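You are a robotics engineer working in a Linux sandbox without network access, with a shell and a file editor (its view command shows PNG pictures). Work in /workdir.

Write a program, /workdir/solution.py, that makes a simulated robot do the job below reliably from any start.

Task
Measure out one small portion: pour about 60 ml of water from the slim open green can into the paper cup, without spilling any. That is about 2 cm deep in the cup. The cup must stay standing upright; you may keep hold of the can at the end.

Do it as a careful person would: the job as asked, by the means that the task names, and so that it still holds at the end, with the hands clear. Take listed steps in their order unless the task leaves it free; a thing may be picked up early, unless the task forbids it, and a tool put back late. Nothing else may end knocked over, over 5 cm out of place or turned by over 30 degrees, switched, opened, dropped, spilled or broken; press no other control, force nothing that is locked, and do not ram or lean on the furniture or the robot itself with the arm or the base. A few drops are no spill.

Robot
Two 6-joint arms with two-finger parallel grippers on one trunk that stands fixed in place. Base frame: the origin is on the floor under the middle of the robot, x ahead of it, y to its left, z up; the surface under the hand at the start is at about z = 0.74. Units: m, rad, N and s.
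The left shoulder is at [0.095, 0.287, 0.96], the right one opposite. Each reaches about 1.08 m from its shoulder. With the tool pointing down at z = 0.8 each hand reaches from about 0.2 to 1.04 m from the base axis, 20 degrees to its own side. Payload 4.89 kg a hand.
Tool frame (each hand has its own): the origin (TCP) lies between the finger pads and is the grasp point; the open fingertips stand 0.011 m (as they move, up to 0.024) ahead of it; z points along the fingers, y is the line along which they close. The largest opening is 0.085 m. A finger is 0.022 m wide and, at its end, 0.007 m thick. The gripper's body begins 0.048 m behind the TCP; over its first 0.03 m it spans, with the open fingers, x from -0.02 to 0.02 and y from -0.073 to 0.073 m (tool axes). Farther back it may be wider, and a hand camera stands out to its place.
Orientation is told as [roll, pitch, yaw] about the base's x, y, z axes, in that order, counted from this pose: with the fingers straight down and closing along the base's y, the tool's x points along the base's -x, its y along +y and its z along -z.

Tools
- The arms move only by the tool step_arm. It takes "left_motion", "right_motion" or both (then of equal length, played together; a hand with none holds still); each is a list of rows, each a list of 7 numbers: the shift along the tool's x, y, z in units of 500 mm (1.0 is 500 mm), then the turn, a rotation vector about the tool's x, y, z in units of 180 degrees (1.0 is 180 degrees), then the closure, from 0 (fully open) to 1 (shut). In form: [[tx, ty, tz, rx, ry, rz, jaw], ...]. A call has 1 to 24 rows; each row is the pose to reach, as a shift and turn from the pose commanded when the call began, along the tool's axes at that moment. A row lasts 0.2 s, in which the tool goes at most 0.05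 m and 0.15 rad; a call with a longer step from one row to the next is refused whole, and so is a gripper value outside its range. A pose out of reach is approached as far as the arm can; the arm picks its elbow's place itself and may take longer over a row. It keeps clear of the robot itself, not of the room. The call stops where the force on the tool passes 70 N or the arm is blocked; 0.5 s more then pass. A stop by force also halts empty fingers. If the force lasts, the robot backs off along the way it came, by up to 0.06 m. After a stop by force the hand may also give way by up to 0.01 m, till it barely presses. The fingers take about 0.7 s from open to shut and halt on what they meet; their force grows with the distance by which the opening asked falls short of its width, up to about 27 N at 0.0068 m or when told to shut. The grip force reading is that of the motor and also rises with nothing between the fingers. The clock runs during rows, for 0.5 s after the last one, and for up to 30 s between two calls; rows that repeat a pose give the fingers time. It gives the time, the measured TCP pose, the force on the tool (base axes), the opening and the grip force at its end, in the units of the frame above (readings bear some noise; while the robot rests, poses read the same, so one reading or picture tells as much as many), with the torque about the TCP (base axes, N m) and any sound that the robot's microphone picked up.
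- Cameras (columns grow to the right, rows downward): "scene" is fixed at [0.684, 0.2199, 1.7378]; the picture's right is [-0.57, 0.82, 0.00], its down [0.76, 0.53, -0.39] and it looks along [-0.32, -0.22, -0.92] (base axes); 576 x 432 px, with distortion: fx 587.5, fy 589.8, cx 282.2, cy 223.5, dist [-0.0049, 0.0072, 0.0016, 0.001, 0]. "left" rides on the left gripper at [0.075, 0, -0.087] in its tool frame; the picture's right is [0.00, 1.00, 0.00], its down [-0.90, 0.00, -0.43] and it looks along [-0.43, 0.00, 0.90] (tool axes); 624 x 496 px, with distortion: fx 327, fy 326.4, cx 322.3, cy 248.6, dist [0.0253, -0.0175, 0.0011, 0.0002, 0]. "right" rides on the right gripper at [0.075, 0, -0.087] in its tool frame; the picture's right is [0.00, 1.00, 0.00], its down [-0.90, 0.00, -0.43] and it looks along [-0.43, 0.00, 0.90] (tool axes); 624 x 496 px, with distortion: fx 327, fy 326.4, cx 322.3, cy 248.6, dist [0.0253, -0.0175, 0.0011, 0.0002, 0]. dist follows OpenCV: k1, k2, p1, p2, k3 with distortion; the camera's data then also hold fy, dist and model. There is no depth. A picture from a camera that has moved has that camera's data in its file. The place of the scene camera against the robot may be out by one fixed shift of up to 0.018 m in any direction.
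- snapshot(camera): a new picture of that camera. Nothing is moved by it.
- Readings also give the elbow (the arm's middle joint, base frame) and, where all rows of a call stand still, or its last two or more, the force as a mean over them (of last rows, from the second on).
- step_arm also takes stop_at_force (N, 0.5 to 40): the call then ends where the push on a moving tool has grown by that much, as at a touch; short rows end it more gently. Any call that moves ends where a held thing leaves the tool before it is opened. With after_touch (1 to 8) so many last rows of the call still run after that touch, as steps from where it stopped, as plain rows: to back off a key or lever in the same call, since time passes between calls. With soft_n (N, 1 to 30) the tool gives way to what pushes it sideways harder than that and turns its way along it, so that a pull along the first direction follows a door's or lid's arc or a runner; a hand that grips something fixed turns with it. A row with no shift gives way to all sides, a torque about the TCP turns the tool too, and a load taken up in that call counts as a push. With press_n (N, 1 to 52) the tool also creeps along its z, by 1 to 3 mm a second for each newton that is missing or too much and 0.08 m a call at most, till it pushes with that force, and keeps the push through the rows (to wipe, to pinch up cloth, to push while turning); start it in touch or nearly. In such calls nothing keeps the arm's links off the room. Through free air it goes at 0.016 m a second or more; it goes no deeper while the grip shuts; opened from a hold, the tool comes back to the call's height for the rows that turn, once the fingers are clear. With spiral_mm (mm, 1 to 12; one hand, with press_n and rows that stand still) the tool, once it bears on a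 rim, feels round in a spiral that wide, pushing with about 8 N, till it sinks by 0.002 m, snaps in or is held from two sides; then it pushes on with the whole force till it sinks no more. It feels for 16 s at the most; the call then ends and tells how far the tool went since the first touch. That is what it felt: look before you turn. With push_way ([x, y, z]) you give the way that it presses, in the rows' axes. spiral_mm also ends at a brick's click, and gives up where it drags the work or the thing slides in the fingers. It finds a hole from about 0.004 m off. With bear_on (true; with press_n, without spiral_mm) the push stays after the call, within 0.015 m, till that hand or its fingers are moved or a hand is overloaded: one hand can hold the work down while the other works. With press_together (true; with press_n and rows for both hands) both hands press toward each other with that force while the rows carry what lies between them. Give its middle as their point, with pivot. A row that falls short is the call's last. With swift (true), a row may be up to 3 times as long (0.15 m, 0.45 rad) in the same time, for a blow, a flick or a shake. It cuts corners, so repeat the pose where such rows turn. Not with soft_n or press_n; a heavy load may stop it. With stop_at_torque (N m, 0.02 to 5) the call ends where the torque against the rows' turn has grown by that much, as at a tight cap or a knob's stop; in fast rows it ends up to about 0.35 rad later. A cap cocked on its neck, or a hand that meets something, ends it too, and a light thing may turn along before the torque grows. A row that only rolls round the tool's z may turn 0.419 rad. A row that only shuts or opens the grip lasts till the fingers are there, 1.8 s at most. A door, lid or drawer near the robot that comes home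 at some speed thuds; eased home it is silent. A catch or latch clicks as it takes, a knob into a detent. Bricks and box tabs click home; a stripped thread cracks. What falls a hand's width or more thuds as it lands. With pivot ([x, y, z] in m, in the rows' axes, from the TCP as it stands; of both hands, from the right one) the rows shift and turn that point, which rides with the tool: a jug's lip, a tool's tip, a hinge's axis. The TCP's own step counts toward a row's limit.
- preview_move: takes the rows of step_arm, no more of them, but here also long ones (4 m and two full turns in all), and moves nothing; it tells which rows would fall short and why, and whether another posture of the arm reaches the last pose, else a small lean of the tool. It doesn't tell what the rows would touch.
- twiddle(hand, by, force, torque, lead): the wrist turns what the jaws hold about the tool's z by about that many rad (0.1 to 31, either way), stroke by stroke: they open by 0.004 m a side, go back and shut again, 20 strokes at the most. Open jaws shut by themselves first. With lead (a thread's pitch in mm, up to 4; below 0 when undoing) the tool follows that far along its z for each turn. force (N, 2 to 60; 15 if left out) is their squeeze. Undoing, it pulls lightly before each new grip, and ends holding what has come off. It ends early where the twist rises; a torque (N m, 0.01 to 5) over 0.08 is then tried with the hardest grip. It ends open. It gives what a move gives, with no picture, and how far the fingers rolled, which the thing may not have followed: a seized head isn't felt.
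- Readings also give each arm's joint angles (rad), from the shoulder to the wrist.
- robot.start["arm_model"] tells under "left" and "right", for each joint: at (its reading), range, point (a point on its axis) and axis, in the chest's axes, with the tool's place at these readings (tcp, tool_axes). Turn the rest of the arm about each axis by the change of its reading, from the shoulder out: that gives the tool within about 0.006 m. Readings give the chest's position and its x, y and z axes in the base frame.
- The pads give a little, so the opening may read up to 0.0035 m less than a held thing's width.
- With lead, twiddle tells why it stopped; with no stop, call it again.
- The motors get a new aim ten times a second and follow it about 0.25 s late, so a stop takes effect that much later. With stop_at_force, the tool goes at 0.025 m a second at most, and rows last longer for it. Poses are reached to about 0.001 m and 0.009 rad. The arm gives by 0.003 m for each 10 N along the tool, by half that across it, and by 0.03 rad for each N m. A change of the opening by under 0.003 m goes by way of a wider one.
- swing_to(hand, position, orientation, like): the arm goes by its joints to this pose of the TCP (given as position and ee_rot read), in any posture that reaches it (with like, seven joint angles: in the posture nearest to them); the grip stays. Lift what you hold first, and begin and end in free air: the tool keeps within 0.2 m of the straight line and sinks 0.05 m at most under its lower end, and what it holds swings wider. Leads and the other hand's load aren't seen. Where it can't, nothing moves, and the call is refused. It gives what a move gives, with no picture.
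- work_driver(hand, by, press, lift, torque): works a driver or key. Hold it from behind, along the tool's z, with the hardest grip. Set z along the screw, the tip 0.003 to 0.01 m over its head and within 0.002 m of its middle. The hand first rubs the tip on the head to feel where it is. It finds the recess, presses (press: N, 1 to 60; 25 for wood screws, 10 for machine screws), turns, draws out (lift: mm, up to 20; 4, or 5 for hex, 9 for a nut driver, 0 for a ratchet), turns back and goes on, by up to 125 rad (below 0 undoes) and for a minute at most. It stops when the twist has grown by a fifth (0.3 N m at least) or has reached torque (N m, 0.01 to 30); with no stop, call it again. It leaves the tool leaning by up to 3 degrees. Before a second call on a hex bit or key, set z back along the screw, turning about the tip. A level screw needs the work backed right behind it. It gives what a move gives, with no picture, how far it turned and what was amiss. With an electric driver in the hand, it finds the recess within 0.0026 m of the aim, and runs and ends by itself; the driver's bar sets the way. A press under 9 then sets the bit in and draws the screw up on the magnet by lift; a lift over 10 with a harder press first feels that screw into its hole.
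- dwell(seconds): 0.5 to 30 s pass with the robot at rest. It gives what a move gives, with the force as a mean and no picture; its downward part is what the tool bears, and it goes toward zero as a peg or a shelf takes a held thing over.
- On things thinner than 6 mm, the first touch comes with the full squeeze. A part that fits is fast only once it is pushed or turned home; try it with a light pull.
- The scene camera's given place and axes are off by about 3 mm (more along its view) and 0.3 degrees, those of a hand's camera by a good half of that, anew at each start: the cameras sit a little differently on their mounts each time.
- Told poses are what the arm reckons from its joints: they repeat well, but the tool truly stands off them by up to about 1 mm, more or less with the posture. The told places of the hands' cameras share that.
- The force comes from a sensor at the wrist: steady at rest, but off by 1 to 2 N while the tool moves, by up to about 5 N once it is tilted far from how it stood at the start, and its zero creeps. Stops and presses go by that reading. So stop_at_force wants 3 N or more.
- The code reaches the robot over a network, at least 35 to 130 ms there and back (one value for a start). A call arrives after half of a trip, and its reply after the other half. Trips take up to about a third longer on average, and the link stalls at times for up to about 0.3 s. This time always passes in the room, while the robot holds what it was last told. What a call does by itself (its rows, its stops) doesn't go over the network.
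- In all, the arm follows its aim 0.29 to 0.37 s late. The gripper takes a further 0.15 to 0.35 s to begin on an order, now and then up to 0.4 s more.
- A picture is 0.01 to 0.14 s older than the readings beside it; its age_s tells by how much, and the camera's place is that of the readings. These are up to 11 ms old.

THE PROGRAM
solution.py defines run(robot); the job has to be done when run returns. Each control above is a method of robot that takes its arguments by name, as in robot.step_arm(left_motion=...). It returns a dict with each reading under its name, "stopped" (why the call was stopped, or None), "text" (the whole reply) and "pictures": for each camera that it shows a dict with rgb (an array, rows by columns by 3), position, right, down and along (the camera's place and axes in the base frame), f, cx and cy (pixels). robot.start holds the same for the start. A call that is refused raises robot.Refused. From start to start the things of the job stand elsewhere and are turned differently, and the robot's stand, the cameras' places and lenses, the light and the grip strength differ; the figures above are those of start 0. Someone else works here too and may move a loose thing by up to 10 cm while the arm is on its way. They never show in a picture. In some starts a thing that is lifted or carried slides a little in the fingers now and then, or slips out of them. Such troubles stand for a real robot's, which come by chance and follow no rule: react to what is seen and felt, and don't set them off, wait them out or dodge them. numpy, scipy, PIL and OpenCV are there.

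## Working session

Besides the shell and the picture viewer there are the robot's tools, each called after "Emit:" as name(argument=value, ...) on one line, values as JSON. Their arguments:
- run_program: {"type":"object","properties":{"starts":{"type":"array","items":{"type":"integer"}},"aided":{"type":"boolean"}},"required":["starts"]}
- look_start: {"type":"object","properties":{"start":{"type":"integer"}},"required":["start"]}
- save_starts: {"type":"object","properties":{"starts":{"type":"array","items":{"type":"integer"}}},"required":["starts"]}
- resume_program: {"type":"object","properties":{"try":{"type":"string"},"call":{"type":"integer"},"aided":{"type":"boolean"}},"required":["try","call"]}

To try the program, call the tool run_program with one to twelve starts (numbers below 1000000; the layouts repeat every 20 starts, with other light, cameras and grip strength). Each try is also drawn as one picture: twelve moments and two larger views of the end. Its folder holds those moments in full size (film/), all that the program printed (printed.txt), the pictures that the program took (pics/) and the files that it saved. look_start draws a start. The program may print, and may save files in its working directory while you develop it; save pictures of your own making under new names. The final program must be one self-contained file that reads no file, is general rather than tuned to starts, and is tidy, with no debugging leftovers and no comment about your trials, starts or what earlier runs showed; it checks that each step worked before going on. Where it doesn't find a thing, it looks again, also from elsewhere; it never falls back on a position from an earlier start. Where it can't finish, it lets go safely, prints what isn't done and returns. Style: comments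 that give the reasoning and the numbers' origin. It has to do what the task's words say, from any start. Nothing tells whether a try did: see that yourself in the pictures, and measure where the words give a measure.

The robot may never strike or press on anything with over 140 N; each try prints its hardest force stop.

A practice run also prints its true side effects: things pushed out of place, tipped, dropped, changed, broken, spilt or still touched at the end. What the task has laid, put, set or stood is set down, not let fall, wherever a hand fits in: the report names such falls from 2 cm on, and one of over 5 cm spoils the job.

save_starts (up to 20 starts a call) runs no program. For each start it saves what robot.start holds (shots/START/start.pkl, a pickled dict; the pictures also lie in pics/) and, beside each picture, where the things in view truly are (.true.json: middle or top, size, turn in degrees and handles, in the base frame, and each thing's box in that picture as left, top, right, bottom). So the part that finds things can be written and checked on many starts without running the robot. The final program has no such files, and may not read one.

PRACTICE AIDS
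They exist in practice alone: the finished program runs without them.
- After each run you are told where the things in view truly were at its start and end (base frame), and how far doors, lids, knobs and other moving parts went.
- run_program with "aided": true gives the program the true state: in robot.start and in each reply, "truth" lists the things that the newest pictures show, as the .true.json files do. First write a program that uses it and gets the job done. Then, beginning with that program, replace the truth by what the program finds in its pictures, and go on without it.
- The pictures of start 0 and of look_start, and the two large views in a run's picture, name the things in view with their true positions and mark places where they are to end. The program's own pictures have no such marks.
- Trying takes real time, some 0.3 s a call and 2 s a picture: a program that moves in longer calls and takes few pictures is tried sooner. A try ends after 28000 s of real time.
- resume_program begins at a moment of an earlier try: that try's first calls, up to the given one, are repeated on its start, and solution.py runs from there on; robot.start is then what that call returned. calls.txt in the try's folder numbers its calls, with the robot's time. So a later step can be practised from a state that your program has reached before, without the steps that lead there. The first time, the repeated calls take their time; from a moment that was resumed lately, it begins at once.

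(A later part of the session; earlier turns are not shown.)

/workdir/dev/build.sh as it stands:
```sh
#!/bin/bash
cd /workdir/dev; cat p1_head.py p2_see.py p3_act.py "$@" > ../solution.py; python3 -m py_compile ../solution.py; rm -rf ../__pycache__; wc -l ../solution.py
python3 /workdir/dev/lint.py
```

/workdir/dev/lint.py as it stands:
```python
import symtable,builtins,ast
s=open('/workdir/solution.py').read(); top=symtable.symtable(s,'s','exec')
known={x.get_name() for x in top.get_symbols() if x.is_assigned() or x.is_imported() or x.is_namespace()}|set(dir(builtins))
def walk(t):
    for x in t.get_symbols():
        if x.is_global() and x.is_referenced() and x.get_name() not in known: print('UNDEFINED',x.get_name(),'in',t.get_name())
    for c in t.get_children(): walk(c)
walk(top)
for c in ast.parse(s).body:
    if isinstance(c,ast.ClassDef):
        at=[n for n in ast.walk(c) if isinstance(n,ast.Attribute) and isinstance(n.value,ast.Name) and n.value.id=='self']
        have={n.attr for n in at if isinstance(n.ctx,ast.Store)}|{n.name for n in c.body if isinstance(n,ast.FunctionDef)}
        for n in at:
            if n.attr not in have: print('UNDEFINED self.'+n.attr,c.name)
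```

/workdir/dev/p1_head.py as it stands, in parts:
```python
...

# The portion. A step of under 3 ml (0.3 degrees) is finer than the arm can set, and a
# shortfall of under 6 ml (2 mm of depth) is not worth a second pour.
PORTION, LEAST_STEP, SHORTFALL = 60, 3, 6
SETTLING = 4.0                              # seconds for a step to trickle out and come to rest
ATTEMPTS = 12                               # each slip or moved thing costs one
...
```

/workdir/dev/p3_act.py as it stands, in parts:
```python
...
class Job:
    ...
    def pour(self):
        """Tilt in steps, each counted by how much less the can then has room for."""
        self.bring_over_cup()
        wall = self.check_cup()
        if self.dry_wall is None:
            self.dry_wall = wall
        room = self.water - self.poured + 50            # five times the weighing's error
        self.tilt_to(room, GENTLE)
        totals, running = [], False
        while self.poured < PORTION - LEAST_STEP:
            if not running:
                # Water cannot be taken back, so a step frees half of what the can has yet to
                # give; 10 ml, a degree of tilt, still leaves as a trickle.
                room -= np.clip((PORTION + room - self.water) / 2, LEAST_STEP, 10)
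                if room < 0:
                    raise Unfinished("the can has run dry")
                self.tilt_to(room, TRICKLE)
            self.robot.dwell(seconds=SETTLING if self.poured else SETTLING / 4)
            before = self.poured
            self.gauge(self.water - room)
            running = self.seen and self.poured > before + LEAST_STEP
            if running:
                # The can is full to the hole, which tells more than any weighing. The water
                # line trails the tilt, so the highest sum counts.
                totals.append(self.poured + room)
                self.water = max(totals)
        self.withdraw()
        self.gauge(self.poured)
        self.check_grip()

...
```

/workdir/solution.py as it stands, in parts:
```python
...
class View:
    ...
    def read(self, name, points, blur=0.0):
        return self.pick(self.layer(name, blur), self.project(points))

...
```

View /workdir/pics/m.png

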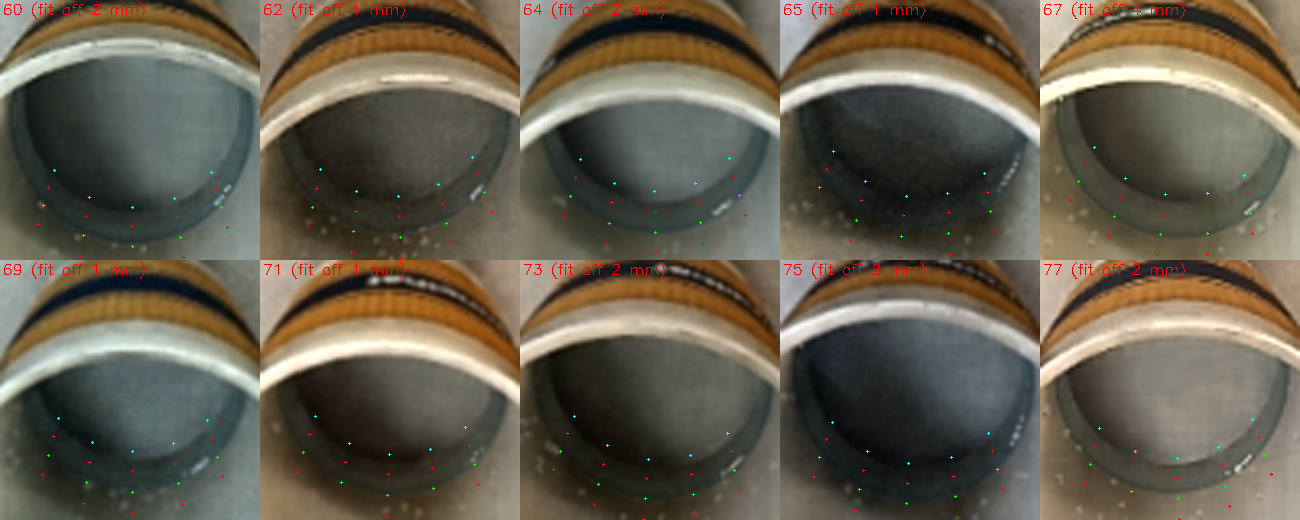

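```bash
cd /workdir/dev; cp ../solution.py solution_025.py; python3 - <<'E'
s=open('p1_head.py').read()
old=s[s.index("# The portion. A step"):s.index("SETTLING = 4.0")]
new='''# The portion. Even a small step can bring some 10 ml at once, so the pour ends within half
# of that. Only a shortfall beyond it and the gauge's scatter (3 ml) is worth a second pour.
PORTION, NEAR_ENOUGH, SHORTFALL = 60, 5, 8
LEAST_STEP = 3                              # 0.3 degrees of tilt, the finest that the arm can set
'''
open('p1_head.py','w').write(s.replace(old,new))
s=open('p3_act.py').read()
assert "while self.poured < PORTION - LEAST_STEP:" in s
open('p3_act.py','w').write(s.replace("while self.poured < PORTION - LEAST_STEP:","while self.poured < PORTION - NEAR_ENOUGH:"))
E
./build.sh; awk 'length>100' ../solution.py
```

```text
908 ../solution.py
```

Emit:
run_program(starts=[80,82,87,93,96,99,101,103,106,112,114,118])

```text
start 80: the program ran to its end; ended at 166 s after 122 calls; force stops 0; side effects: none; picture: runs/026_start80/film.png
truly, at the start (base frame, m): open slim can middle [0.664, -0.029, 0.817], turned -143.0 degrees; paper cup middle [0.428, 0.154, 0.796], turned 125.0 degrees; back sanitizer bottle pump middle [0.529, 0.42, 0.942], slid to -0.0 (shut 0.0, open 0.013); front sanitizer bottle pump middle [0.5, 0.512, 0.95], slid to -0.0 (shut 0.0, open 0.013); back sanitizer bottle middle [0.532, 0.422, 0.831], turned -160.0 degrees; front sanitizer bottle middle [0.497, 0.509, 0.835], turned 172.0 degrees; marker cap middle [0.53, 0.319, 0.75], turned 46.0 degrees; marker middle [0.563, 0.285, 0.749], turned 46.0 degrees; acrylic pen tray middle [0.748, 0.444, 0.764], turned -157.0 degrees; escape key middle [0.594, 0.198, 0.759],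 slid to 0.0 (shut 0.0, open 0.003); plastic fork middle [0.636, 0.238, 0.744], turned 139.0 degrees; tick key middle [0.582, 0.18, 0.758], slid to 0.0 (shut 0.0, open 0.003); function one key middle [0.626, 0.177, 0.759], slid to 0.0 (shut 0.0, open 0.003); one key middle [0.597, 0.169, 0.758], slid to 0.0 (shut 0.0, open 0.003); function two key middle [0.641, 0.166, 0.759], slid to 0.0 (shut 0.0, open 0.003); tab key middle [0.575, 0.162, 0.757], slid to 0.0 (shut 0.0, open 0.003)
truly, at the end (base frame, m): open slim can middle [0.544, 0.005, 0.855], turned -143.0 degrees; paper cup middle [0.428, 0.154, 0.796], turned 125.0 degrees; alt key middle [0.58, 0.089, 0.754], slid to 0.0 (shut 0.0, open 0.003); function key middle [0.561, 0.102, 0.754], slid to 0.0 (shut 0.0, open 0.003); space key middle [0.639, 0.049, 0.754], slid to 0.0 (shut 0.0, open 0.003); letter x key middle [0.601, 0.098, 0.755], slid to 0.0 (shut 0.0, open 0.003); letter c key middle [0.617, 0.087, 0.755], slid to 0.0 (shut 0.0, open 0.003); letter z key middle [0.585, 0.109, 0.755], slid to 0.0 (shut 0.0, open 0.003); letter v key middle [0.632, 0.077, 0.755], slid to 0.0 (shut 0.0, open 0.003); control key middle [0.541, 0.116, 0.754], slid to 0.0 (shut 0.0, open 0.003); letter b key middle [0.648, 0.066, 0.755], slid to 0.0 (shut 0.0, open 0.003); shift key middle [0.56, 0.126, 0.755], slid to 0.0 (shut 0.0, open 0.003); letter d key middle [0.619, 0.108, 0.756], slid to 0.0 (shut 0.0, open 0.003); letter s key middle [0.604, 0.119, 0.756], slid to 0.0 (shut 0.0, open 0.003); letter f key middle [0.635, 0.098, 0.756], slid to 0.0 (shut 0.0, open 0.003); letter n key middle [0.664, 0.055, 0.755], slid to 0.0 (shut 0.0, open 0.003)
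truly, parts that move: back sanitizer bottle pump slides from 0 (shut) to 13 (open) mm: -0 at the start, -0 to -0 on the way, -0 at the end; front sanitizer bottle pump slides from 0 (shut) to 13 (open) mm: -0 at the start, -0 to -0 on the way, -0 at the end; escape key slides from 0 (shut) to 3 (open) mm: 0 at the start, 0 to 0 on the way, 0 at the end; tick key slides from 0 (shut) to 3 (open) mm: 0 at the start, 0 to 0 on the way, 0 at the end; function one key slides from 0 (shut) to 3 (open) mm: 0 at the start, 0 to 0 on the way, 0 at the end; one key slides from 0 (shut) to 3 (open) mm: 0 at the start, 0 to 0 on the way, 0 at the end; function two key slides from 0 (shut) to 3 (open) mm: 0 at the start, 0 to 0 on the way, 0 at the end; tab key slides from 0 (shut) to 3 (open) mm: 0 at the start, 0 to 0 on the way, 0 at the end
Poured about 62 ml, going by the water line.

start 82: the program ran to its end; ended at 179 s after 125 calls; force stops 0; side effects: none; picture: runs/026_start82/film.png
truly, at the start (base frame, m): open slim can middle [0.714, -0.029, 0.817], turned -143.0 degrees; paper cup middle [0.493, 0.14, 0.796], turned -29.0 degrees; back sanitizer bottle pump middle [0.579, 0.42, 0.942], slid to -0.0 (shut 0.0, open 0.013); front sanitizer bottle pump middle [0.55, 0.512, 0.95], slid to -0.0 (shut 0.0, open 0.013); back sanitizer bottle middle [0.582, 0.422, 0.831], turned -160.0 degrees; space key middle [0.689, 0.049, 0.754], slid to 0.0 (shut 0.0, open 0.003); marker cap middle [0.58, 0.319, 0.75], turned 46.0 degrees; tick key middle [0.632, 0.18, 0.758], slid to 0.0 (shut 0.0, open 0.003); escape key middle [0.644, 0.198, 0.759], slid to 0.0 (shut 0.0, open 0.003); alt key middle [0.63, 0.089, 0.754], slid to 0.0 (shut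 0.0, open 0.003); tab key middle [0.625, 0.162, 0.757], slid to 0.0 (shut 0.0, open 0.003); marker middle [0.613, 0.285, 0.749], turned 46.0 degrees; chair left armrest middle [0.545, -0.404, 0.752], slid to 0.065 (shut 0.0, open 0.07)
truly, at the end (base frame, m): open slim can middle [0.607, -0.013, 0.848], turned -142.0 degrees; paper cup middle [0.493, 0.14, 0.796], turned -29.0 degrees; space key middle [0.689, 0.049, 0.754], slid to 0.0 (shut 0.0, open 0.003); alt key middle [0.63, 0.089, 0.754], slid to 0.0 (shut 0.0, open 0.003); letter v key middle [0.682, 0.077, 0.755], slid to 0.0 (shut 0.0, open 0.003); letter c key middle [0.667, 0.087, 0.755], slid to 0.0 (shut 0.0, open 0.003); function key middle [0.611, 0.102, 0.754], slid to 0.0 (shut 0.0, open 0.003); letter b key middle [0.698, 0.066, 0.755], slid to 0.0 (shut 0.0, open 0.003); letter x key middle [0.651, 0.098, 0.755], slid to 0.0 (shut 0.0, open 0.003); letter n key middle [0.714, 0.055, 0.755], slid to 0.0 (shut 0.0, open 0.003); letter z key middle [0.635, 0.109, 0.755], slid to 0.0 (shut 0.0, open 0.003); control key middle [0.591, 0.116, 0.754], slid to 0.0 (shut 0.0, open 0.003); letter f key middle [0.685, 0.098, 0.756], slid to 0.0 (shut 0.0, open 0.003); letter m key middle [0.729, 0.045, 0.755], slid to 0.0 (shut 0.0, open 0.003); letter g key middle [0.701, 0.087, 0.756], slid to 0.0 (shut 0.0, open 0.003); letter d key middle [0.669, 0.108, 0.756], slid to 0.0 (shut 0.0, open 0.003)
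truly, parts that move: back sanitizer bottle pump slides from 0 (shut) to 13 (open) mm: -0 at the start, -0 to -0 on the way, -0 at the end; front sanitizer bottle pump slides from 0 (shut) to 13 (open) mm: -0 at the start, -0 to -0 on the way, -0 at the end; space key slides from 0 (shut) to 3 (open) mm: 0 at the start, 0 to 0 on the way, 0 at the end; tick key slides from 0 (shut) to 3 (open) mm: 0 at the start, 0 to 0 on the way, 0 at the end; escape key slides from 0 (shut) to 3 (open) mm: 0 at the start, 0 to 0 on the way, 0 at the end; alt key slides from 0 (shut) to 3 (open) mm: 0 at the start, 0 to 0 on the way, 0 at the end; tab key slides from 0 (shut) to 3 (open) mm: 0 at the start, 0 to 0 on the way, 0 at the end; chair left armrest slides from 0 (shut) to 70 (open) mm: 65 at the start, 65 to 65 on the way, 65 at the end
Poured about 59 ml, going by the water line.

start 87: the program ran to its end; ended at 209 s after 152 calls; force stops 0; side effects: none; picture: runs/026_start87/film.png
truly, at the start (base frame, m): open slim can middle [0.664, -0.03, 0.817], turned -143.0 degrees; paper cup middle [0.432, 0.165, 0.796], turned -101.0 degrees; back sanitizer bottle pump middle [0.529, 0.42, 0.942], slid to -0.0 (shut 0.0, open 0.013); front sanitizer bottle pump middle [0.5, 0.511, 0.95], slid to -0.0 (shut 0.0, open 0.013); back sanitizer bottle middle [0.533, 0.421, 0.831], turned -160.0 degrees; marker cap middle [0.53, 0.319, 0.75], turned 46.0 degrees; marker middle [0.564, 0.285, 0.749], turned 46.0 degrees; front sanitizer bottle middle [0.497, 0.509, 0.835], turned 172.0 degrees; escape key middle [0.594, 0.198, 0.759], slid to 0.0 (shut 0.0, open 0.003); tick key middle [0.582, 0.18, 0.758], slid to 0.0 (shut 0.0, open 0.003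); tab key middle [0.575, 0.161, 0.757], slid to 0.0 (shut 0.0, open 0.003); one key middle [0.598, 0.169, 0.758], slid to 0.0 (shut 0.0, open 0.003); caps key middle [0.566, 0.144, 0.756], slid to 0.0 (shut 0.0, open 0.003); function one key middle [0.626, 0.176, 0.759], slid to 0.0 (shut 0.0, open 0.003); letter q key middle [0.595, 0.148, 0.757], slid to 0.0 (shut 0.0, open 0.003); two key middle [0.613, 0.158, 0.758], slid to 0.0 (shut 0.0, open 0.003)
truly, at the end (base frame, m): open slim can middle [0.548, 0.011, 0.858], turned -143.0 degrees; paper cup middle [0.432, 0.165, 0.796], turned -101.0 degrees; alt key middle [0.58, 0.089, 0.754], slid to 0.0 (shut 0.0, open 0.003); function key middle [0.561, 0.102, 0.754], slid to 0.0 (shut 0.0, open 0.003); space key middle [0.639, 0.049, 0.754], slid to 0.0 (shut 0.0, open 0.003); letter x key middle [0.601, 0.098, 0.755], slid to 0.0 (shut 0.0, open 0.003); letter c key middle [0.617, 0.087, 0.755], slid to 0.0 (shut 0.0, open 0.003); letter z key middle [0.585, 0.109, 0.755], slid to 0.0 (shut 0.0, open 0.003); letter v key middle [0.632, 0.076, 0.755], slid to 0.0 (shut 0.0, open 0.003); control key middle [0.541, 0.116, 0.754], slid to 0.0 (shut 0.0, open 0.003); letter b key middle [0.648, 0.066, 0.755], slid to 0.0 (shut 0.0, open 0.003); shift key middle [0.56, 0.126, 0.755], slid to 0.0 (shut 0.0, open 0.003); letter d key middle [0.619, 0.108, 0.756], slid to 0.0 (shut 0.0, open 0.003); letter s key middle [0.604, 0.119, 0.756], slid to 0.0 (shut 0.0, open 0.003); letter f key middle [0.635, 0.097, 0.756], slid to 0.0 (shut 0.0, open 0.003); letter n key middle [0.664, 0.055, 0.755], slid to 0.0 (shut 0.0, open 0.003)
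truly, parts that move: back sanitizer bottle pump slides from 0 (shut) to 13 (open) mm: -0 at the start, -0 to -0 on the way, -0 at the end; front sanitizer bottle pump slides from 0 (shut) to 13 (open) mm: -0 at the start, -0 to -0 on the way, -0 at the end; escape key slides from 0 (shut) to 3 (open) mm: 0 at the start, 0 to 0 on the way, 0 at the end; tick key slides from 0 (shut) to 3 (open) mm: 0 at the start, 0 to 0 on the way, 0 at the end; tab key slides from 0 (shut) to 3 (open) mm: 0 at the start, 0 to 0 on the way, 0 at the end; one key slides from 0 (shut) to 3 (open) mm: 0 at the start, 0 to 0 on the way, 0 at the end; caps key slides from 0 (shut) to 3 (open) mm: 0 at the start, 0 to 0 on the way, 0 at the end; function one key slides from 0 (shut) to 3 (open) mm: 0 at the start, 0 to 0 on the way, 0 at the end
The can slid in the fingers; standing it down.
Poured about 55 ml, going by the water line.

start 93: the program ran to its end; ended at 152 s after 114 calls; force stops 0; side effects: none; picture: runs/026_start93/film.png
truly, at the start (base frame, m): open slim can middle [0.664, -0.08, 0.817], turned -143.0 degrees; paper cup middle [0.442, 0.116, 0.796], turned 175.0 degrees; back sanitizer bottle pump middle [0.529, 0.37, 0.942], slid to -0.0 (shut 0.0, open 0.013); front sanitizer bottle pump middle [0.5, 0.461, 0.95], slid to -0.0 (shut 0.0, open 0.013); back sanitizer bottle middle [0.533, 0.371, 0.831], turned -160.0 degrees; marker cap middle [0.53, 0.269, 0.75], turned 46.0 degrees; marker middle [0.564, 0.235, 0.749], turned 46.0 degrees; front sanitizer bottle middle [0.497, 0.459, 0.835], turned 172.0 degrees; escape key middle [0.594, 0.148, 0.759], slid to 0.0 (shut 0.0, open 0.003); tick key middle [0.582, 0.13, 0.758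], slid to 0.0 (shut 0.0, open 0.003); tab key middle [0.575, 0.111, 0.757], slid to 0.0 (shut 0.0, open 0.003); one key middle [0.598, 0.119, 0.758], slid to 0.0 (shut 0.0, open 0.003); caps key middle [0.566, 0.094, 0.756], slid to 0.0 (shut 0.0, open 0.003); function one key middle [0.626, 0.126, 0.759], slid to 0.0 (shut 0.0, open 0.003); letter q key middle [0.595, 0.098, 0.757], slid to 0.0 (shut 0.0, open 0.003); two key middle [0.613, 0.108, 0.758], slid to 0.0 (shut 0.0, open 0.003)
truly, at the end (base frame, m): open slim can middle [0.561, -0.032, 0.855], turned -145.0 degrees; paper cup middle [0.442, 0.116, 0.796], turned 175.0 degrees; alt key middle [0.58, 0.039, 0.754], slid to 0.0 (shut 0.0, open 0.003); function key middle [0.561, 0.052, 0.754], slid to 0.0 (shut 0.0, open 0.003); space key middle [0.639, -0.001, 0.754], slid to 0.0 (shut 0.0, open 0.003); letter c key middle [0.617, 0.037, 0.755], slid to 0.0 (shut 0.0, open 0.003); letter x key middle [0.601, 0.048, 0.755], slid to 0.0 (shut 0.0, open 0.003); letter v key middle [0.632, 0.026, 0.755], slid to 0.0 (shut 0.0, open 0.003); letter z key middle [0.585, 0.059, 0.755], slid to 0.0 (shut 0.0, open 0.003); letter b key middle [0.648, 0.016, 0.755], slid to 0.0 (shut 0.0, open 0.003); control key middle [0.541, 0.066, 0.754], slid to 0.0 (shut 0.0, open 0.003); letter d key middle [0.619, 0.058, 0.756], slid to 0.0 (shut 0.0, open 0.003); shift key middle [0.56, 0.076, 0.755], slid to 0.0 (shut 0.0, open 0.003); letter f key middle [0.635, 0.047, 0.756], slid to 0.0 (shut 0.0, open 0.003); letter s key middle [0.604, 0.069, 0.756], slid to 0.0 (shut 0.0, open 0.003); letter n key middle [0.664, 0.005, 0.755], slid to 0.0 (shut 0.0, open 0.003)
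truly, parts that move: back sanitizer bottle pump slides from 0 (shut) to 13 (open) mm: -0 at the start, -0 to -0 on the way, -0 at the end; front sanitizer bottle pump slides from 0 (shut) to 13 (open) mm: -0 at the start, -0 to -0 on the way, -0 at the end; escape key slides from 0 (shut) to 3 (open) mm: 0 at the start, 0 to 0 on the way, 0 at the end; tick key slides from 0 (shut) to 3 (open) mm: 0 at the start, 0 to 0 on the way, 0 at the end; tab key slides from 0 (shut) to 3 (open) mm: 0 at the start, 0 to 0 on the way, 0 at the end; one key slides from 0 (shut) to 3 (open) mm: 0 at the start, 0 to 0 on the way, 0 at the end; caps key slides from 0 (shut) to 3 (open) mm: 0 at the start, 0 to 0 on the way, 0 at the end; function one key slides from 0 (shut) to 3 (open) mm: 0 at the start, 0 to 0 on the way, 0 at the end
Poured about 55 ml, going by the water line.

start 96: the program ran to its end; ended at 186 s after 130 calls; force stops 0; side effects: none; picture: runs/026_start96/film.png
truly, at the start (base frame, m): open slim can middle [0.664, -0.08, 0.817], turned -143.0 degrees; paper cup middle [0.34, 0.028, 0.796], turned -18.0 degrees; back sanitizer bottle pump middle [0.529, 0.37, 0.942], slid to -0.0 (shut 0.0, open 0.013); tick key middle [0.582, 0.13, 0.758], slid to 0.0 (shut 0.0, open 0.003); escape key middle [0.594, 0.148, 0.759], slid to 0.0 (shut 0.0, open 0.003); chair left armrest middle [0.495, -0.454, 0.752], slid to 0.065 (shut 0.0, open 0.07); tab key middle [0.575, 0.111, 0.757], slid to 0.0 (shut 0.0, open 0.003); one key middle [0.598, 0.119, 0.758], slid to 0.0 (shut 0.0, open 0.003); caps key middle [0.566, 0.094, 0.756], slid to 0.0 (shut 0.0, open 0.003); letter q key middle [0.595, 0.098, 0.757], slid to 0.0 (shut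 0.0, open 0.003); two key middle [0.613, 0.108, 0.758], slid to 0.0 (shut 0.0, open 0.003); function one key middle [0.626, 0.126, 0.759], slid to 0.0 (shut 0.0, open 0.003); shift key middle [0.56, 0.076, 0.755], slid to 0.0 (shut 0.0, open 0.003); letter a key middle [0.588, 0.08, 0.756], slid to 0.0 (shut 0.0, open 0.003); letter w key middle [0.61, 0.087, 0.757], slid to 0.0 (shut 0.0, open 0.003); back sanitizer bottle middle [0.533, 0.371, 0.831], turned -160.0 degrees
truly, at the end (base frame, m): open slim can middle [0.456, -0.123, 0.849], turned -142.0 degrees; paper cup middle [0.34, 0.028, 0.796], turned -18.0 degrees; back sanitizer bottle pump middle [0.529, 0.37, 0.942], slid to -0.0 (shut 0.0, open 0.013); alt key middle [0.58, 0.039, 0.754], slid to 0.0 (shut 0.0, open 0.003); function key middle [0.561, 0.052, 0.754], slid to 0.0 (shut 0.0, open 0.003); control key middle [0.541, 0.066, 0.754], slid to 0.0 (shut 0.0, open 0.003); space key middle [0.639, -0.001, 0.754], slid to 0.0 (shut 0.0, open 0.003); letter z key middle [0.585, 0.059, 0.755], slid to 0.0 (shut 0.0, open 0.003); letter x key middle [0.601, 0.048, 0.755], slid to 0.0 (shut 0.0, open 0.003); shift key middle [0.56, 0.076, 0.755], slid to 0.0 (shut 0.0, open 0.003); letter c key middle [0.617, 0.037, 0.755], slid to 0.0 (shut 0.0, open 0.003); letter v key middle [0.632, 0.026, 0.755], slid to 0.0 (shut 0.0, open 0.003); letter b key middle [0.648, 0.016, 0.755], slid to 0.0 (shut 0.0, open 0.003); letter a key middle [0.588, 0.08, 0.756], slid to 0.0 (shut 0.0, open 0.003); letter s key middle [0.604, 0.069, 0.756], slid to 0.0 (shut 0.0, open 0.003); caps key middle [0.566, 0.094, 0.756], slid to 0.0 (shut 0.0, open 0.003)
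truly, parts that move: back sanitizer bottle pump slides from 0 (shut) to 13 (open) mm: -0 at the start, -0 to -0 on the way, -0 at the end; tick key slides from 0 (shut) to 3 (open) mm: 0 at the start, 0 to 0 on the way, 0 at the end; escape key slides from 0 (shut) to 3 (open) mm: 0 at the start, 0 to 0 on the way, 0 at the end; chair left armrest slides from 0 (shut) to 70 (open) mm: 65 at the start, 65 to 65 on the way, 65 at the end; tab key slides from 0 (shut) to 3 (open) mm: 0 at the start, 0 to 0 on the way, 0 at the end; one key slides from 0 (shut) to 3 (open) mm: 0 at the start, 0 to 0 on the way, 0 at the end; caps key slides from 0 (shut) to 3 (open) mm: 0 at the start, 0 to 0 on the way, 0 at the end; letter q key slides from 0 (shut) to 3 (open) mm: 0 at the start, 0 to 0 on the way, 0 at the end
Poured about 57 ml, going by the water line.

start 99: the program ran to its end; ended at 167 s after 123 calls; force stops 0; side effects: none; picture: runs/026_start99/film.png
truly, at the start (base frame, m): open slim can middle [0.714, -0.029, 0.817], turned -143.0 degrees; paper cup middle [0.392, 0.318, 0.796], turned 157.0 degrees; back sanitizer bottle pump middle [0.579, 0.42, 0.942], slid to -0.0 (shut 0.0, open 0.013); front sanitizer bottle pump middle [0.55, 0.512, 0.95], slid to -0.0 (shut 0.0, open 0.013); back sanitizer bottle middle [0.582, 0.422, 0.831], turned -160.0 degrees; front sanitizer bottle middle [0.547, 0.509, 0.835], turned 172.0 degrees; marker cap middle [0.58, 0.319, 0.75], turned 46.0 degrees; space key middle [0.689, 0.049, 0.754], slid to 0.0 (shut 0.0, open 0.003); alt key middle [0.63, 0.089, 0.754], slid to 0.0 (shut 0.0, open 0.003); marker middle [0.613, 0.285, 0.749], turned 46.0 degrees; function key middle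 [0.611, 0.102, 0.754], slid to 0.0 (shut 0.0, open 0.003); letter v key middle [0.682, 0.077, 0.755], slid to 0.0 (shut 0.0, open 0.003); letter c key middle [0.667, 0.087, 0.755], slid to 0.0 (shut 0.0, open 0.003); letter b key middle [0.698, 0.066, 0.755], slid to 0.0 (shut 0.0, open 0.003); control key middle [0.591, 0.116, 0.754], slid to 0.0 (shut 0.0, open 0.003); letter x key middle [0.651, 0.098, 0.755], slid to 0.0 (shut 0.0, open 0.003)
truly, at the end (base frame, m): open slim can middle [0.504, 0.169, 0.858], turned -150.0 degrees; paper cup middle [0.392, 0.318, 0.796], turned 157.0 degrees; control key middle [0.591, 0.116, 0.754], slid to 0.0 (shut 0.0, open 0.003); caps key middle [0.616, 0.144, 0.756], slid to 0.0 (shut 0.0, open 0.003); shift key middle [0.61, 0.126, 0.755], slid to 0.0 (shut 0.0, open 0.003); tab key middle [0.625, 0.162, 0.757], slid to 0.0 (shut 0.0, open 0.003); tick key middle [0.632, 0.18, 0.758], slid to 0.0 (shut 0.0, open 0.003); function key middle [0.611, 0.102, 0.754], slid to 0.0 (shut 0.0, open 0.003); escape key middle [0.644, 0.198, 0.759], slid to 0.0 (shut 0.0, open 0.003); letter a key middle [0.638, 0.13, 0.756], slid to 0.0 (shut 0.0, open 0.003); letter q key middle [0.645, 0.148, 0.757], slid to 0.0 (shut 0.0, open 0.003); one key middle [0.647, 0.169, 0.758], slid to 0.0 (shut 0.0, open 0.003); letter z key middle [0.635, 0.109, 0.755], slid to 0.0 (shut 0.0, open 0.003); alt key middle [0.63, 0.089, 0.754], slid to 0.0 (shut 0.0, open 0.003); two key middle [0.663, 0.158, 0.758], slid to 0.0 (shut 0.0, open 0.003); letter s key middle [0.654, 0.119, 0.756], slid to 0.0 (shut 0.0, open 0.003)
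truly, parts that move: back sanitizer bottle pump slides from 0 (shut) to 13 (open) mm: -0 at the start, -0 to -0 on the way, -0 at the end; front sanitizer bottle pump slides from 0 (shut) to 13 (open) mm: -0 at the start, -0 to -0 on the way, -0 at the end; space key slides from 0 (shut) to 3 (open) mm: 0 at the start, 0 to 0 on the way, 0 at the end; alt key slides from 0 (shut) to 3 (open) mm: 0 at the start, 0 to 0 on the way, 0 at the end; function key slides from 0 (shut) to 3 (open) mm: 0 at the start, 0 to 0 on the way, 0 at the end; letter v key slides from 0 (shut) to 3 (open) mm: 0 at the start, 0 to 0 on the way, 0 at the end; letter c key slides from 0 (shut) to 3 (open) mm: 0 at the start, 0 to 0 on the way, 0 at the end; letter b key slides from 0 (shut) to 3 (open) mm: 0 at the start, 0 to 0 on the way, 0 at the end
Poured about 57 ml, going by the water line.

start 101: the program ran to its end; ended at 176 s after 124 calls; force stops 0; side effects: none; picture: runs/026_start101/film.png
truly, at the start (base frame, m): open slim can middle [0.664, -0.08, 0.817], turned -143.0 degrees; paper cup middle [0.437, 0.236, 0.796], turned -170.0 degrees; back sanitizer bottle pump middle [0.529, 0.37, 0.942], slid to -0.0 (shut 0.0, open 0.013); front sanitizer bottle pump middle [0.5, 0.461, 0.95], slid to -0.0 (shut 0.0, open 0.013); back sanitizer bottle middle [0.533, 0.371, 0.831], turned -160.0 degrees; front sanitizer bottle middle [0.497, 0.459, 0.835], turned 172.0 degrees; space key middle [0.639, -0.001, 0.754], slid to 0.0 (shut 0.0, open 0.003); alt key middle [0.58, 0.039, 0.754], slid to 0.0 (shut 0.0, open 0.003); letter b key middle [0.648, 0.016, 0.755], slid to 0.0 (shut 0.0, open 0.003); second alt key middle [0.698, -0.041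, 0.754], slid to 0.0 (shut 0.0, open 0.003); letter v key middle [0.632, 0.026, 0.755], slid to 0.0 (shut 0.0, open 0.003); letter n key middle [0.664, 0.005, 0.755], slid to 0.0 (shut 0.0, open 0.003); letter c key middle [0.617, 0.037, 0.755], slid to 0.0 (shut 0.0, open 0.003); letter m key middle [0.679, -0.006, 0.755], slid to 0.0 (shut 0.0, open 0.003); function key middle [0.561, 0.052, 0.754], slid to 0.0 (shut 0.0, open 0.003); marker cap middle [0.53, 0.269, 0.75], turned 46.0 degrees
truly, at the end (base frame, m): open slim can middle [0.489, 0.051, 0.857], turned -174.0 degrees; paper cup middle [0.437, 0.236, 0.796], turned -170.0 degrees; control key middle [0.541, 0.066, 0.754], slid to 0.0 (shut 0.0, open 0.003); function key middle [0.561, 0.052, 0.754], slid to 0.0 (shut 0.0, open 0.003); shift key middle [0.56, 0.076, 0.755], slid to 0.0 (shut 0.0, open 0.003); caps key middle [0.566, 0.094, 0.756], slid to 0.0 (shut 0.0, open 0.003); alt key middle [0.58, 0.039, 0.754], slid to 0.0 (shut 0.0, open 0.003); letter z key middle [0.585, 0.059, 0.755], slid to 0.0 (shut 0.0, open 0.003); letter a key middle [0.588, 0.08, 0.756], slid to 0.0 (shut 0.0, open 0.003); tab key middle [0.575, 0.111, 0.757], slid to 0.0 (shut 0.0, open 0.003); letter x key middle [0.601, 0.048, 0.755], slid to 0.0 (shut 0.0, open 0.003); letter q key middle [0.595, 0.098, 0.757], slid to 0.0 (shut 0.0, open 0.003); letter s key middle [0.604, 0.069, 0.756], slid to 0.0 (shut 0.0, open 0.003); tick key middle [0.582, 0.13, 0.758], slid to 0.0 (shut 0.0, open 0.003); letter w key middle [0.61, 0.087, 0.757], slid to 0.0 (shut 0.0, open 0.003); one key middle [0.598, 0.119, 0.758], slid to 0.0 (shut 0.0, open 0.003)
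truly, parts that move: back sanitizer bottle pump slides from 0 (shut) to 13 (open) mm: -0 at the start, -0 to -0 on the way, -0 at the end; front sanitizer bottle pump slides from 0 (shut) to 13 (open) mm: -0 at the start, -0 to -0 on the way, -0 at the end; space key slides from 0 (shut) to 3 (open) mm: 0 at the start, 0 to 0 on the way, 0 at the end; alt key slides from 0 (shut) to 3 (open) mm: 0 at the start, 0 to 0 on the way, 0 at the end; letter b key slides from 0 (shut) to 3 (open) mm: 0 at the start, 0 to 0 on the way, 0 at the end; second alt key slides from 0 (shut) to 3 (open) mm: 0 at the start, 0 to 0 on the way, 0 at the end; letter v key slides from 0 (shut) to 3 (open) mm: 0 at the start, 0 to 0 on the way, 0 at the end; letter n key slides from 0 (shut) to 3 (open) mm: 0 at the start, 0 to 0 on the way, 0 at the end
Poured about 56 ml, going by the water line.

start 103: the program ran to its end; ended at 153 s after 116 calls; force stops 0; side effects: none; picture: runs/026_start103/film.png
truly, at the start (base frame, m): open slim can middle [0.714, -0.079, 0.817], turned -143.0 degrees; paper cup middle [0.39, -0.059, 0.796], turned 170.0 degrees; back sanitizer bottle pump middle [0.579, 0.37, 0.942], slid to -0.0 (shut 0.0, open 0.013); front sanitizer bottle pump middle [0.55, 0.462, 0.95], slid to -0.0 (shut 0.0, open 0.013); back sanitizer bottle middle [0.582, 0.372, 0.831], turned -160.0 degrees; chair left armrest middle [0.545, -0.454, 0.752], slid to 0.065 (shut 0.0, open 0.07); marker cap middle [0.58, 0.269, 0.75], turned 46.0 degrees; escape key middle [0.644, 0.148, 0.759], slid to 0.0 (shut 0.0, open 0.003); tick key middle [0.632, 0.13, 0.758], slid to 0.0 (shut 0.0, open 0.003); front sanitizer bottle middle [0.547, 0.459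, 0.835], turned 172.0 degrees; marker middle [0.613, 0.235, 0.749], turned 46.0 degrees; tab key middle [0.625, 0.112, 0.757], slid to 0.0 (shut 0.0, open 0.003)
truly, at the end (base frame, m): open slim can middle [0.528, -0.188, 0.861], turned -136.0 degrees; paper cup middle [0.39, -0.059, 0.796], turned 170.0 degrees; front sanitizer bottle pump middle [0.55, 0.462, 0.95], slid to -0.0 (shut 0.0, open 0.013); back sanitizer bottle pump middle [0.579, 0.37, 0.942], slid to -0.0 (shut 0.0, open 0.013); space key middle [0.689, -0.001, 0.754], slid to 0.0 (shut 0.0, open 0.003); alt key middle [0.63, 0.039, 0.754], slid to 0.0 (shut 0.0, open 0.003); function key middle [0.611, 0.052, 0.754], slid to 0.0 (shut 0.0, open 0.003); control key middle [0.591, 0.066, 0.754], slid to 0.0 (shut 0.0, open 0.003); letter v key middle [0.682, 0.027, 0.755], slid to 0.0 (shut 0.0, open 0.003); letter c key middle [0.667, 0.037, 0.755], slid to 0.0 (shut 0.0, open 0.003); second alt key middle [0.748, -0.041, 0.754], slid to 0.0 (shut 0.0, open 0.003); letter b key middle [0.698, 0.016, 0.755], slid to 0.0 (shut 0.0, open 0.003); letter x key middle [0.651, 0.048, 0.755], slid to 0.0 (shut 0.0, open 0.003); letter n key middle [0.714, 0.005, 0.755], slid to 0.0 (shut 0.0, open 0.003); letter z key middle [0.635, 0.059, 0.755], slid to 0.0 (shut 0.0, open 0.003); letter m key middle [0.729, -0.005, 0.755], slid to 0.0 (shut 0.0, open 0.003)
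truly, parts that move: back sanitizer bottle pump slides from 0 (shut) to 13 (open) mm: -0 at the start, -0 to -0 on the way, -0 at the end; front sanitizer bottle pump slides from 0 (shut) to 13 (open) mm: -0 at the start, -0 to -0 on the way, -0 at the end; chair left armrest slides from 0 (shut) to 70 (open) mm: 65 at the start, 65 to 65 on the way, 65 at the end; escape key slides from 0 (shut) to 3 (open) mm: 0 at the start, 0 to 0 on the way, 0 at the end; tick key slides from 0 (shut) to 3 (open) mm: 0 at the start, 0 to 0 on the way, 0 at the end; tab key slides from 0 (shut) to 3 (open) mm: 0 at the start, 0 to 0 on the way, 0 at the end; space key slides from 0 (shut) to 3 (open) mm: 0 at the start, 0 to 0 on the way, 0 at the end; alt key slides from 0 (shut) to 3 (open) mm: 0 at the start, 0 to 0 on the way, 0 at the end
Poured about 57 ml, going by the water line.

start 106: the program ran to its end; ended at 155 s after 119 calls; force stops 0; side effects: none; picture: runs/026_start106/film.png
truly, at the start (base frame, m): open slim can middle [0.664, -0.029, 0.817], turned -143.0 degrees; paper cup middle [0.226, 0.085, 0.796], turned -175.0 degrees; back sanitizer bottle pump middle [0.529, 0.42, 0.942], slid to -0.0 (shut 0.0, open 0.013); front sanitizer bottle pump middle [0.5, 0.512, 0.95], slid to -0.0 (shut 0.0, open 0.013); back sanitizer bottle middle [0.532, 0.422, 0.831], turned -160.0 degrees; front sanitizer bottle middle [0.497, 0.509, 0.835], turned 172.0 degrees; marker cap middle [0.53, 0.319, 0.75], turned 46.0 degrees; marker middle [0.563, 0.285, 0.749], turned 46.0 degrees; escape key middle [0.594, 0.198, 0.759], slid to 0.0 (shut 0.0, open 0.003); tick key middle [0.582, 0.18, 0.758], slid to 0.0 (shut 0.0, open 0.003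); one key middle [0.597, 0.169, 0.758], slid to 0.0 (shut 0.0, open 0.003); function one key middle [0.626, 0.177, 0.759], slid to 0.0 (shut 0.0, open 0.003); tab key middle [0.575, 0.162, 0.757], slid to 0.0 (shut 0.0, open 0.003); plastic fork middle [0.636, 0.238, 0.744], turned 139.0 degrees; two key middle [0.613, 0.158, 0.758], slid to 0.0 (shut 0.0, open 0.003); function two key middle [0.641, 0.166, 0.759], slid to 0.0 (shut 0.0, open 0.003)
truly, at the end (base frame, m): open slim can middle [0.405, 0.032, 0.858], turned -109.0 degrees; paper cup middle [0.226, 0.085, 0.796], turned -175.0 degrees; control key middle [0.541, 0.116, 0.754], slid to 0.0 (shut 0.0, open 0.003); function key middle [0.561, 0.102, 0.754], slid to 0.0 (shut 0.0, open 0.003); shift key middle [0.56, 0.126, 0.755], slid to 0.0 (shut 0.0, open 0.003); alt key middle [0.58, 0.089, 0.754], slid to 0.0 (shut 0.0, open 0.003); caps key middle [0.566, 0.144, 0.756], slid to 0.0 (shut 0.0, open 0.003); letter z key middle [0.585, 0.109, 0.755], slid to 0.0 (shut 0.0, open 0.003); back sanitizer bottle pump middle [0.529, 0.42, 0.942], slid to -0.0 (shut 0.0, open 0.013); letter a key middle [0.588, 0.13, 0.756], slid to 0.0 (shut 0.0, open 0.003); letter x key middle [0.601, 0.098, 0.755], slid to 0.0 (shut 0.0, open 0.003); front sanitizer bottle pump middle [0.5, 0.512, 0.95], slid to -0.0 (shut 0.0, open 0.013); tab key middle [0.575, 0.162, 0.757], slid to 0.0 (shut 0.0, open 0.003); letter s key middle [0.604, 0.119, 0.756], slid to 0.0 (shut 0.0, open 0.003); letter c key middle [0.617, 0.087, 0.755], slid to 0.0 (shut 0.0, open 0.003); letter q key middle [0.595, 0.148, 0.757], slid to 0.0 (shut 0.0, open 0.003)
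truly, parts that move: back sanitizer bottle pump slides from 0 (shut) to 13 (open) mm: -0 at the start, -0 to -0 on the way, -0 at the end; front sanitizer bottle pump slides from 0 (shut) to 13 (open) mm: -0 at the start, -0 to -0 on the way, -0 at the end; escape key slides from 0 (shut) to 3 (open) mm: 0 at the start, 0 to 0 on the way, 0 at the end; tick key slides from 0 (shut) to 3 (open) mm: 0 at the start, 0 to 0 on the way, 0 at the end; one key slides from 0 (shut) to 3 (open) mm: 0 at the start, 0 to 0 on the way, 0 at the end; function one key slides from 0 (shut) to 3 (open) mm: 0 at the start, 0 to 0 on the way, 0 at the end; tab key slides from 0 (shut) to 3 (open) mm: 0 at the start, 0 to 0 on the way, 0 at the end; two key slides from 0 (shut) to 3 (open) mm: 0 at the start, 0 to 0 on the way, 0 at the end
Poured about 57 ml, going by the water line.

start 112: the program ran to its end; ended at 277 s after 213 calls; force stops 0; side effects: none; picture: runs/026_start112/film.png
truly, at the start (base frame, m): open slim can middle [0.664, -0.03, 0.817], turned -143.0 degrees; paper cup middle [0.402, 0.25, 0.796], turned 99.0 degrees; back sanitizer bottle pump middle [0.529, 0.42, 0.942], slid to -0.0 (shut 0.0, open 0.013); front sanitizer bottle pump middle [0.5, 0.511, 0.95], slid to -0.0 (shut 0.0, open 0.013); back sanitizer bottle middle [0.533, 0.421, 0.831], turned -160.0 degrees; front sanitizer bottle middle [0.497, 0.509, 0.835], turned 172.0 degrees; marker cap middle [0.53, 0.319, 0.75], turned 46.0 degrees; marker middle [0.564, 0.285, 0.749], turned 46.0 degrees; escape key middle [0.594, 0.198, 0.759], slid to 0.0 (shut 0.0, open 0.003); acrylic pen tray middle [0.748, 0.444, 0.764], turned -157.0 degrees; plastic fork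 middle [0.636, 0.238, 0.744], turned 138.0 degrees; tick key middle [0.582, 0.18, 0.758], slid to 0.0 (shut 0.0, open 0.003); function one key middle [0.626, 0.176, 0.759], slid to 0.0 (shut 0.0, open 0.003); alt key middle [0.58, 0.089, 0.754], slid to 0.0 (shut 0.0, open 0.003); function key middle [0.561, 0.102, 0.754], slid to 0.0 (shut 0.0, open 0.003); one key middle [0.598, 0.169, 0.758], slid to 0.0 (shut 0.0, open 0.003)
truly, at the end (base frame, m): open slim can middle [0.494, 0.084, 0.855], turned -158.0 degrees; paper cup middle [0.402, 0.25, 0.796], turned 99.0 degrees; control key middle [0.541, 0.116, 0.754], slid to 0.0 (shut 0.0, open 0.003); function key middle [0.561, 0.102, 0.754], slid to 0.0 (shut 0.0, open 0.003); shift key middle [0.56, 0.126, 0.755], slid to 0.0 (shut 0.0, open 0.003); alt key middle [0.58, 0.089, 0.754], slid to 0.0 (shut 0.0, open 0.003); caps key middle [0.566, 0.144, 0.756], slid to 0.0 (shut 0.0, open 0.003); letter z key middle [0.585, 0.109, 0.755], slid to 0.0 (shut 0.0, open 0.003); letter a key middle [0.588, 0.13, 0.756], slid to 0.0 (shut 0.0, open 0.003); letter x key middle [0.601, 0.098, 0.755], slid to 0.0 (shut 0.0, open 0.003); tab key middle [0.575, 0.161, 0.757], slid to 0.0 (shut 0.0, open 0.003); letter s key middle [0.604, 0.119, 0.756], slid to 0.0 (shut 0.0, open 0.003); letter q key middle [0.595, 0.148, 0.757], slid to 0.0 (shut 0.0, open 0.003); letter c key middle [0.617, 0.087, 0.755], slid to 0.0 (shut 0.0, open 0.003); letter w key middle [0.61, 0.137, 0.757], slid to 0.0 (shut 0.0, open 0.003); letter d key middle [0.619, 0.108, 0.756], slid to 0.0 (shut 0.0, open 0.003)
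truly, parts that move: back sanitizer bottle pump slides from 0 (shut) to 13 (open) mm: -0 at the start, -0 to -0 on the way, -0 at the end; front sanitizer bottle pump slides from 0 (shut) to 13 (open) mm: -0 at the start, -0 to -0 on the way, -0 at the end; escape key slides from 0 (shut) to 3 (open) mm: 0 at the start, 0 to 0 on the way, 0 at the end; tick key slides from 0 (shut) to 3 (open) mm: 0 at the start, 0 to 0 on the way, 0 at the end; function one key slides from 0 (shut) to 3 (open) mm: 0 at the start, 0 to 0 on the way, 0 at the end; alt key slides from 0 (shut) to 3 (open) mm: 0 at the start, 0 to 0 on the way, 0 at the end; function key slides from 0 (shut) to 3 (open) mm: 0 at the start, 0 to 0 on the way, 0 at the end; one key slides from 0 (shut) to 3 (open) mm: 0 at the start, 0 to 0 on the way, 0 at the end
The can slid in the fingers; standing it down.
The can slid in the fingers; standing it down.
The can slid in the fingers; standing it down.
Poured about 55 ml, going by the water line.

start 114: the program ran to its end; ended at 230 s after 170 calls; force stops 0; side effects: none; picture: runs/026_start114/film.png
truly, at the start (base frame, m): open slim can middle [0.664, -0.03, 0.817], turned -143.0 degrees; paper cup middle [0.236, 0.267, 0.796], turned -135.0 degrees; front sanitizer bottle pump middle [0.5, 0.511, 0.95], slid to -0.0 (shut 0.0, open 0.013); back sanitizer bottle pump middle [0.529, 0.42, 0.942], slid to -0.0 (shut 0.0, open 0.013); front sanitizer bottle middle [0.497, 0.509, 0.835], turned 172.0 degrees; back sanitizer bottle middle [0.533, 0.421, 0.831], turned -160.0 degrees; acrylic pen tray middle [0.748, 0.444, 0.764], turned -157.0 degrees
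truly, at the end (base frame, m): open slim can middle [0.416, 0.208, 0.855], turned -103.0 degrees; paper cup middle [0.236, 0.267, 0.796], turned -135.0 degrees; marker cap middle [0.53, 0.319, 0.75], turned 46.0 degrees; control key middle [0.541, 0.116, 0.754], slid to 0.0 (shut 0.0, open 0.003); caps key middle [0.566, 0.144, 0.756], slid to 0.0 (shut 0.0, open 0.003); tab key middle [0.575, 0.161, 0.757], slid to 0.0 (shut 0.0, open 0.003); tick key middle [0.582, 0.18, 0.758], slid to 0.0 (shut 0.0, open 0.003); shift key middle [0.56, 0.126, 0.755], slid to 0.0 (shut 0.0, open 0.003); marker middle [0.564, 0.285, 0.749], turned 46.0 degrees; escape key middle [0.594, 0.198, 0.759], slid to 0.0 (shut 0.0, open 0.003); function key middle [0.561, 0.102, 0.754], slid to 0.0 (shut 0.0, open 0.003); one key middle [0.598, 0.169, 0.758], slid to 0.0 (shut 0.0, open 0.003); letter q key middle [0.595, 0.148, 0.757], slid to 0.0 (shut 0.0, open 0.003); letter a key middle [0.588, 0.13, 0.756], slid to 0.0 (shut 0.0, open 0.003); letter z key middle [0.585, 0.109, 0.755], slid to 0.0 (shut 0.0, open 0.003); back sanitizer bottle pump middle [0.529, 0.42, 0.942], slid to -0.0 (shut 0.0, open 0.013)
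truly, parts that move: front sanitizer bottle pump slides from 0 (shut) to 13 (open) mm: -0 at the start, -0 to -0 on the way, -0 at the end; back sanitizer bottle pump slides from 0 (shut) to 13 (open) mm: -0 at the start, -0 to -0 on the way, -0 at the end; second alt key slides from 0 (shut) to 3 (open) mm: 0 at the start, 0 to 0 on the way, 0 at the end; system key slides from 0 (shut) to 3 (open) mm: 0 at the start, 0 to 0 on the way, 0 at the end; space key slides from 0 (shut) to 3 (open) mm: 0 at the start, 0 to 0 on the way, 0 at the end; menu key slides from 0 (shut) to 3 (open) mm: 0 at the start, 0 to 0 on the way, 0 at the end; chair left armrest slides from 0 (shut) to 70 (open) mm: 65 at the start, 65 to 65 on the way, 65 at the end; comma key slides from 0 (shut) to 3 (open) mm: 0 at the start, 0 to 0 on the way, 0 at the end
The can slid in the fingers; standing it down.
Poured about 57 ml, going by the water line.

start 118: the program ran to its end; ended at 168 s after 130 calls; force stops 0; side effects: none; picture: runs/026_start118/film.png
truly, at the start (base frame, m): open slim can middle [0.664, -0.079, 0.817], turned -143.0 degrees; paper cup middle [0.397, 0.212, 0.796], turned -146.0 degrees; back sanitizer bottle pump middle [0.529, 0.37, 0.942], slid to -0.0 (shut 0.0, open 0.013); front sanitizer bottle pump middle [0.5, 0.462, 0.95], slid to -0.0 (shut 0.0, open 0.013); back sanitizer bottle middle [0.532, 0.372, 0.831], turned -160.0 degrees; front sanitizer bottle middle [0.497, 0.459, 0.835], turned 172.0 degrees; marker cap middle [0.53, 0.269, 0.75], turned 46.0 degrees; marker middle [0.563, 0.235, 0.749], turned 46.0 degrees; space key middle [0.639, -0.001, 0.754], slid to 0.0 (shut 0.0, open 0.003); alt key middle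 [0.58, 0.039, 0.754], slid to 0.0 (shut 0.0, open 0.003); letter v key middle [0.632, 0.027, 0.755], slid to 0.0 (shut 0.0, open 0.003); letter b key middle [0.648, 0.016, 0.755], slid to 0.0 (shut 0.0, open 0.003); letter c key middle [0.617, 0.037, 0.755], slid to 0.0 (shut 0.0, open 0.003); letter n key middle [0.664, 0.005, 0.755], slid to 0.0 (shut 0.0, open 0.003); function key middle [0.561, 0.052, 0.754], slid to 0.0 (shut 0.0, open 0.003); letter x key middle [0.601, 0.048, 0.755], slid to 0.0 (shut 0.0, open 0.003)
truly, at the end (base frame, m): open slim can middle [0.494, 0.052, 0.857], turned -151.0 degrees; paper cup middle [0.397, 0.212, 0.796], turned -145.0 degrees; control key middle [0.541, 0.066, 0.754], slid to 0.0 (shut 0.0, open 0.003); function key middle [0.561, 0.052, 0.754], slid to 0.0 (shut 0.0, open 0.003); shift key middle [0.56, 0.076, 0.755], slid to 0.0 (shut 0.0, open 0.003); caps key middle [0.566, 0.094, 0.756], slid to 0.0 (shut 0.0, open 0.003); alt key middle [0.58, 0.039, 0.754], slid to 0.0 (shut 0.0, open 0.003); letter z key middle [0.585, 0.059, 0.755], slid to 0.0 (shut 0.0, open 0.003); letter a key middle [0.588, 0.08, 0.756], slid to 0.0 (shut 0.0, open 0.003); tab key middle [0.575, 0.112, 0.757], slid to 0.0 (shut 0.0, open 0.003); letter x key middle [0.601, 0.048, 0.755], slid to 0.0 (shut 0.0, open 0.003); letter q key middle [0.595, 0.098, 0.757], slid to 0.0 (shut 0.0, open 0.003); letter s key middle [0.604, 0.069, 0.756], slid to 0.0 (shut 0.0, open 0.003); tick key middle [0.582, 0.13, 0.758], slid to 0.0 (shut 0.0, open 0.003); letter w key middle [0.61, 0.087, 0.757], slid to 0.0 (shut 0.0, open 0.003); one key middle [0.597, 0.119, 0.758], slid to 0.0 (shut 0.0, open 0.003)
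truly, parts that move: back sanitizer bottle pump slides from 0 (shut) to 13 (open) mm: -0 at the start, -0 to -0 on the way, -0 at the end; front sanitizer bottle pump slides from 0 (shut) to 13 (open) mm: -0 at the start, -0 to -0 on the way, -0 at the end; space key slides from 0 (shut) to 3 (open) mm: 0 at the start, 0 to 0 on the way, 0 at the end; alt key slides from 0 (shut) to 3 (open) mm: 0 at the start, 0 to 0 on the way, 0 at the end; letter v key slides from 0 (shut) to 3 (open) mm: 0 at the start, 0 to 0 on the way, 0 at the end; letter b key slides from 0 (shut) to 3 (open) mm: 0 at the start, 0 to 0 on the way, 0 at the end; letter c key slides from 0 (shut) to 3 (open) mm: 0 at the start, 0 to 0 on the way, 0 at the end; letter n key slides from 0 (shut) to 3 (open) mm: 0 at the start, 0 to 0 on the way, 0 at the end
Poured about 57 ml, going by the water line.
```

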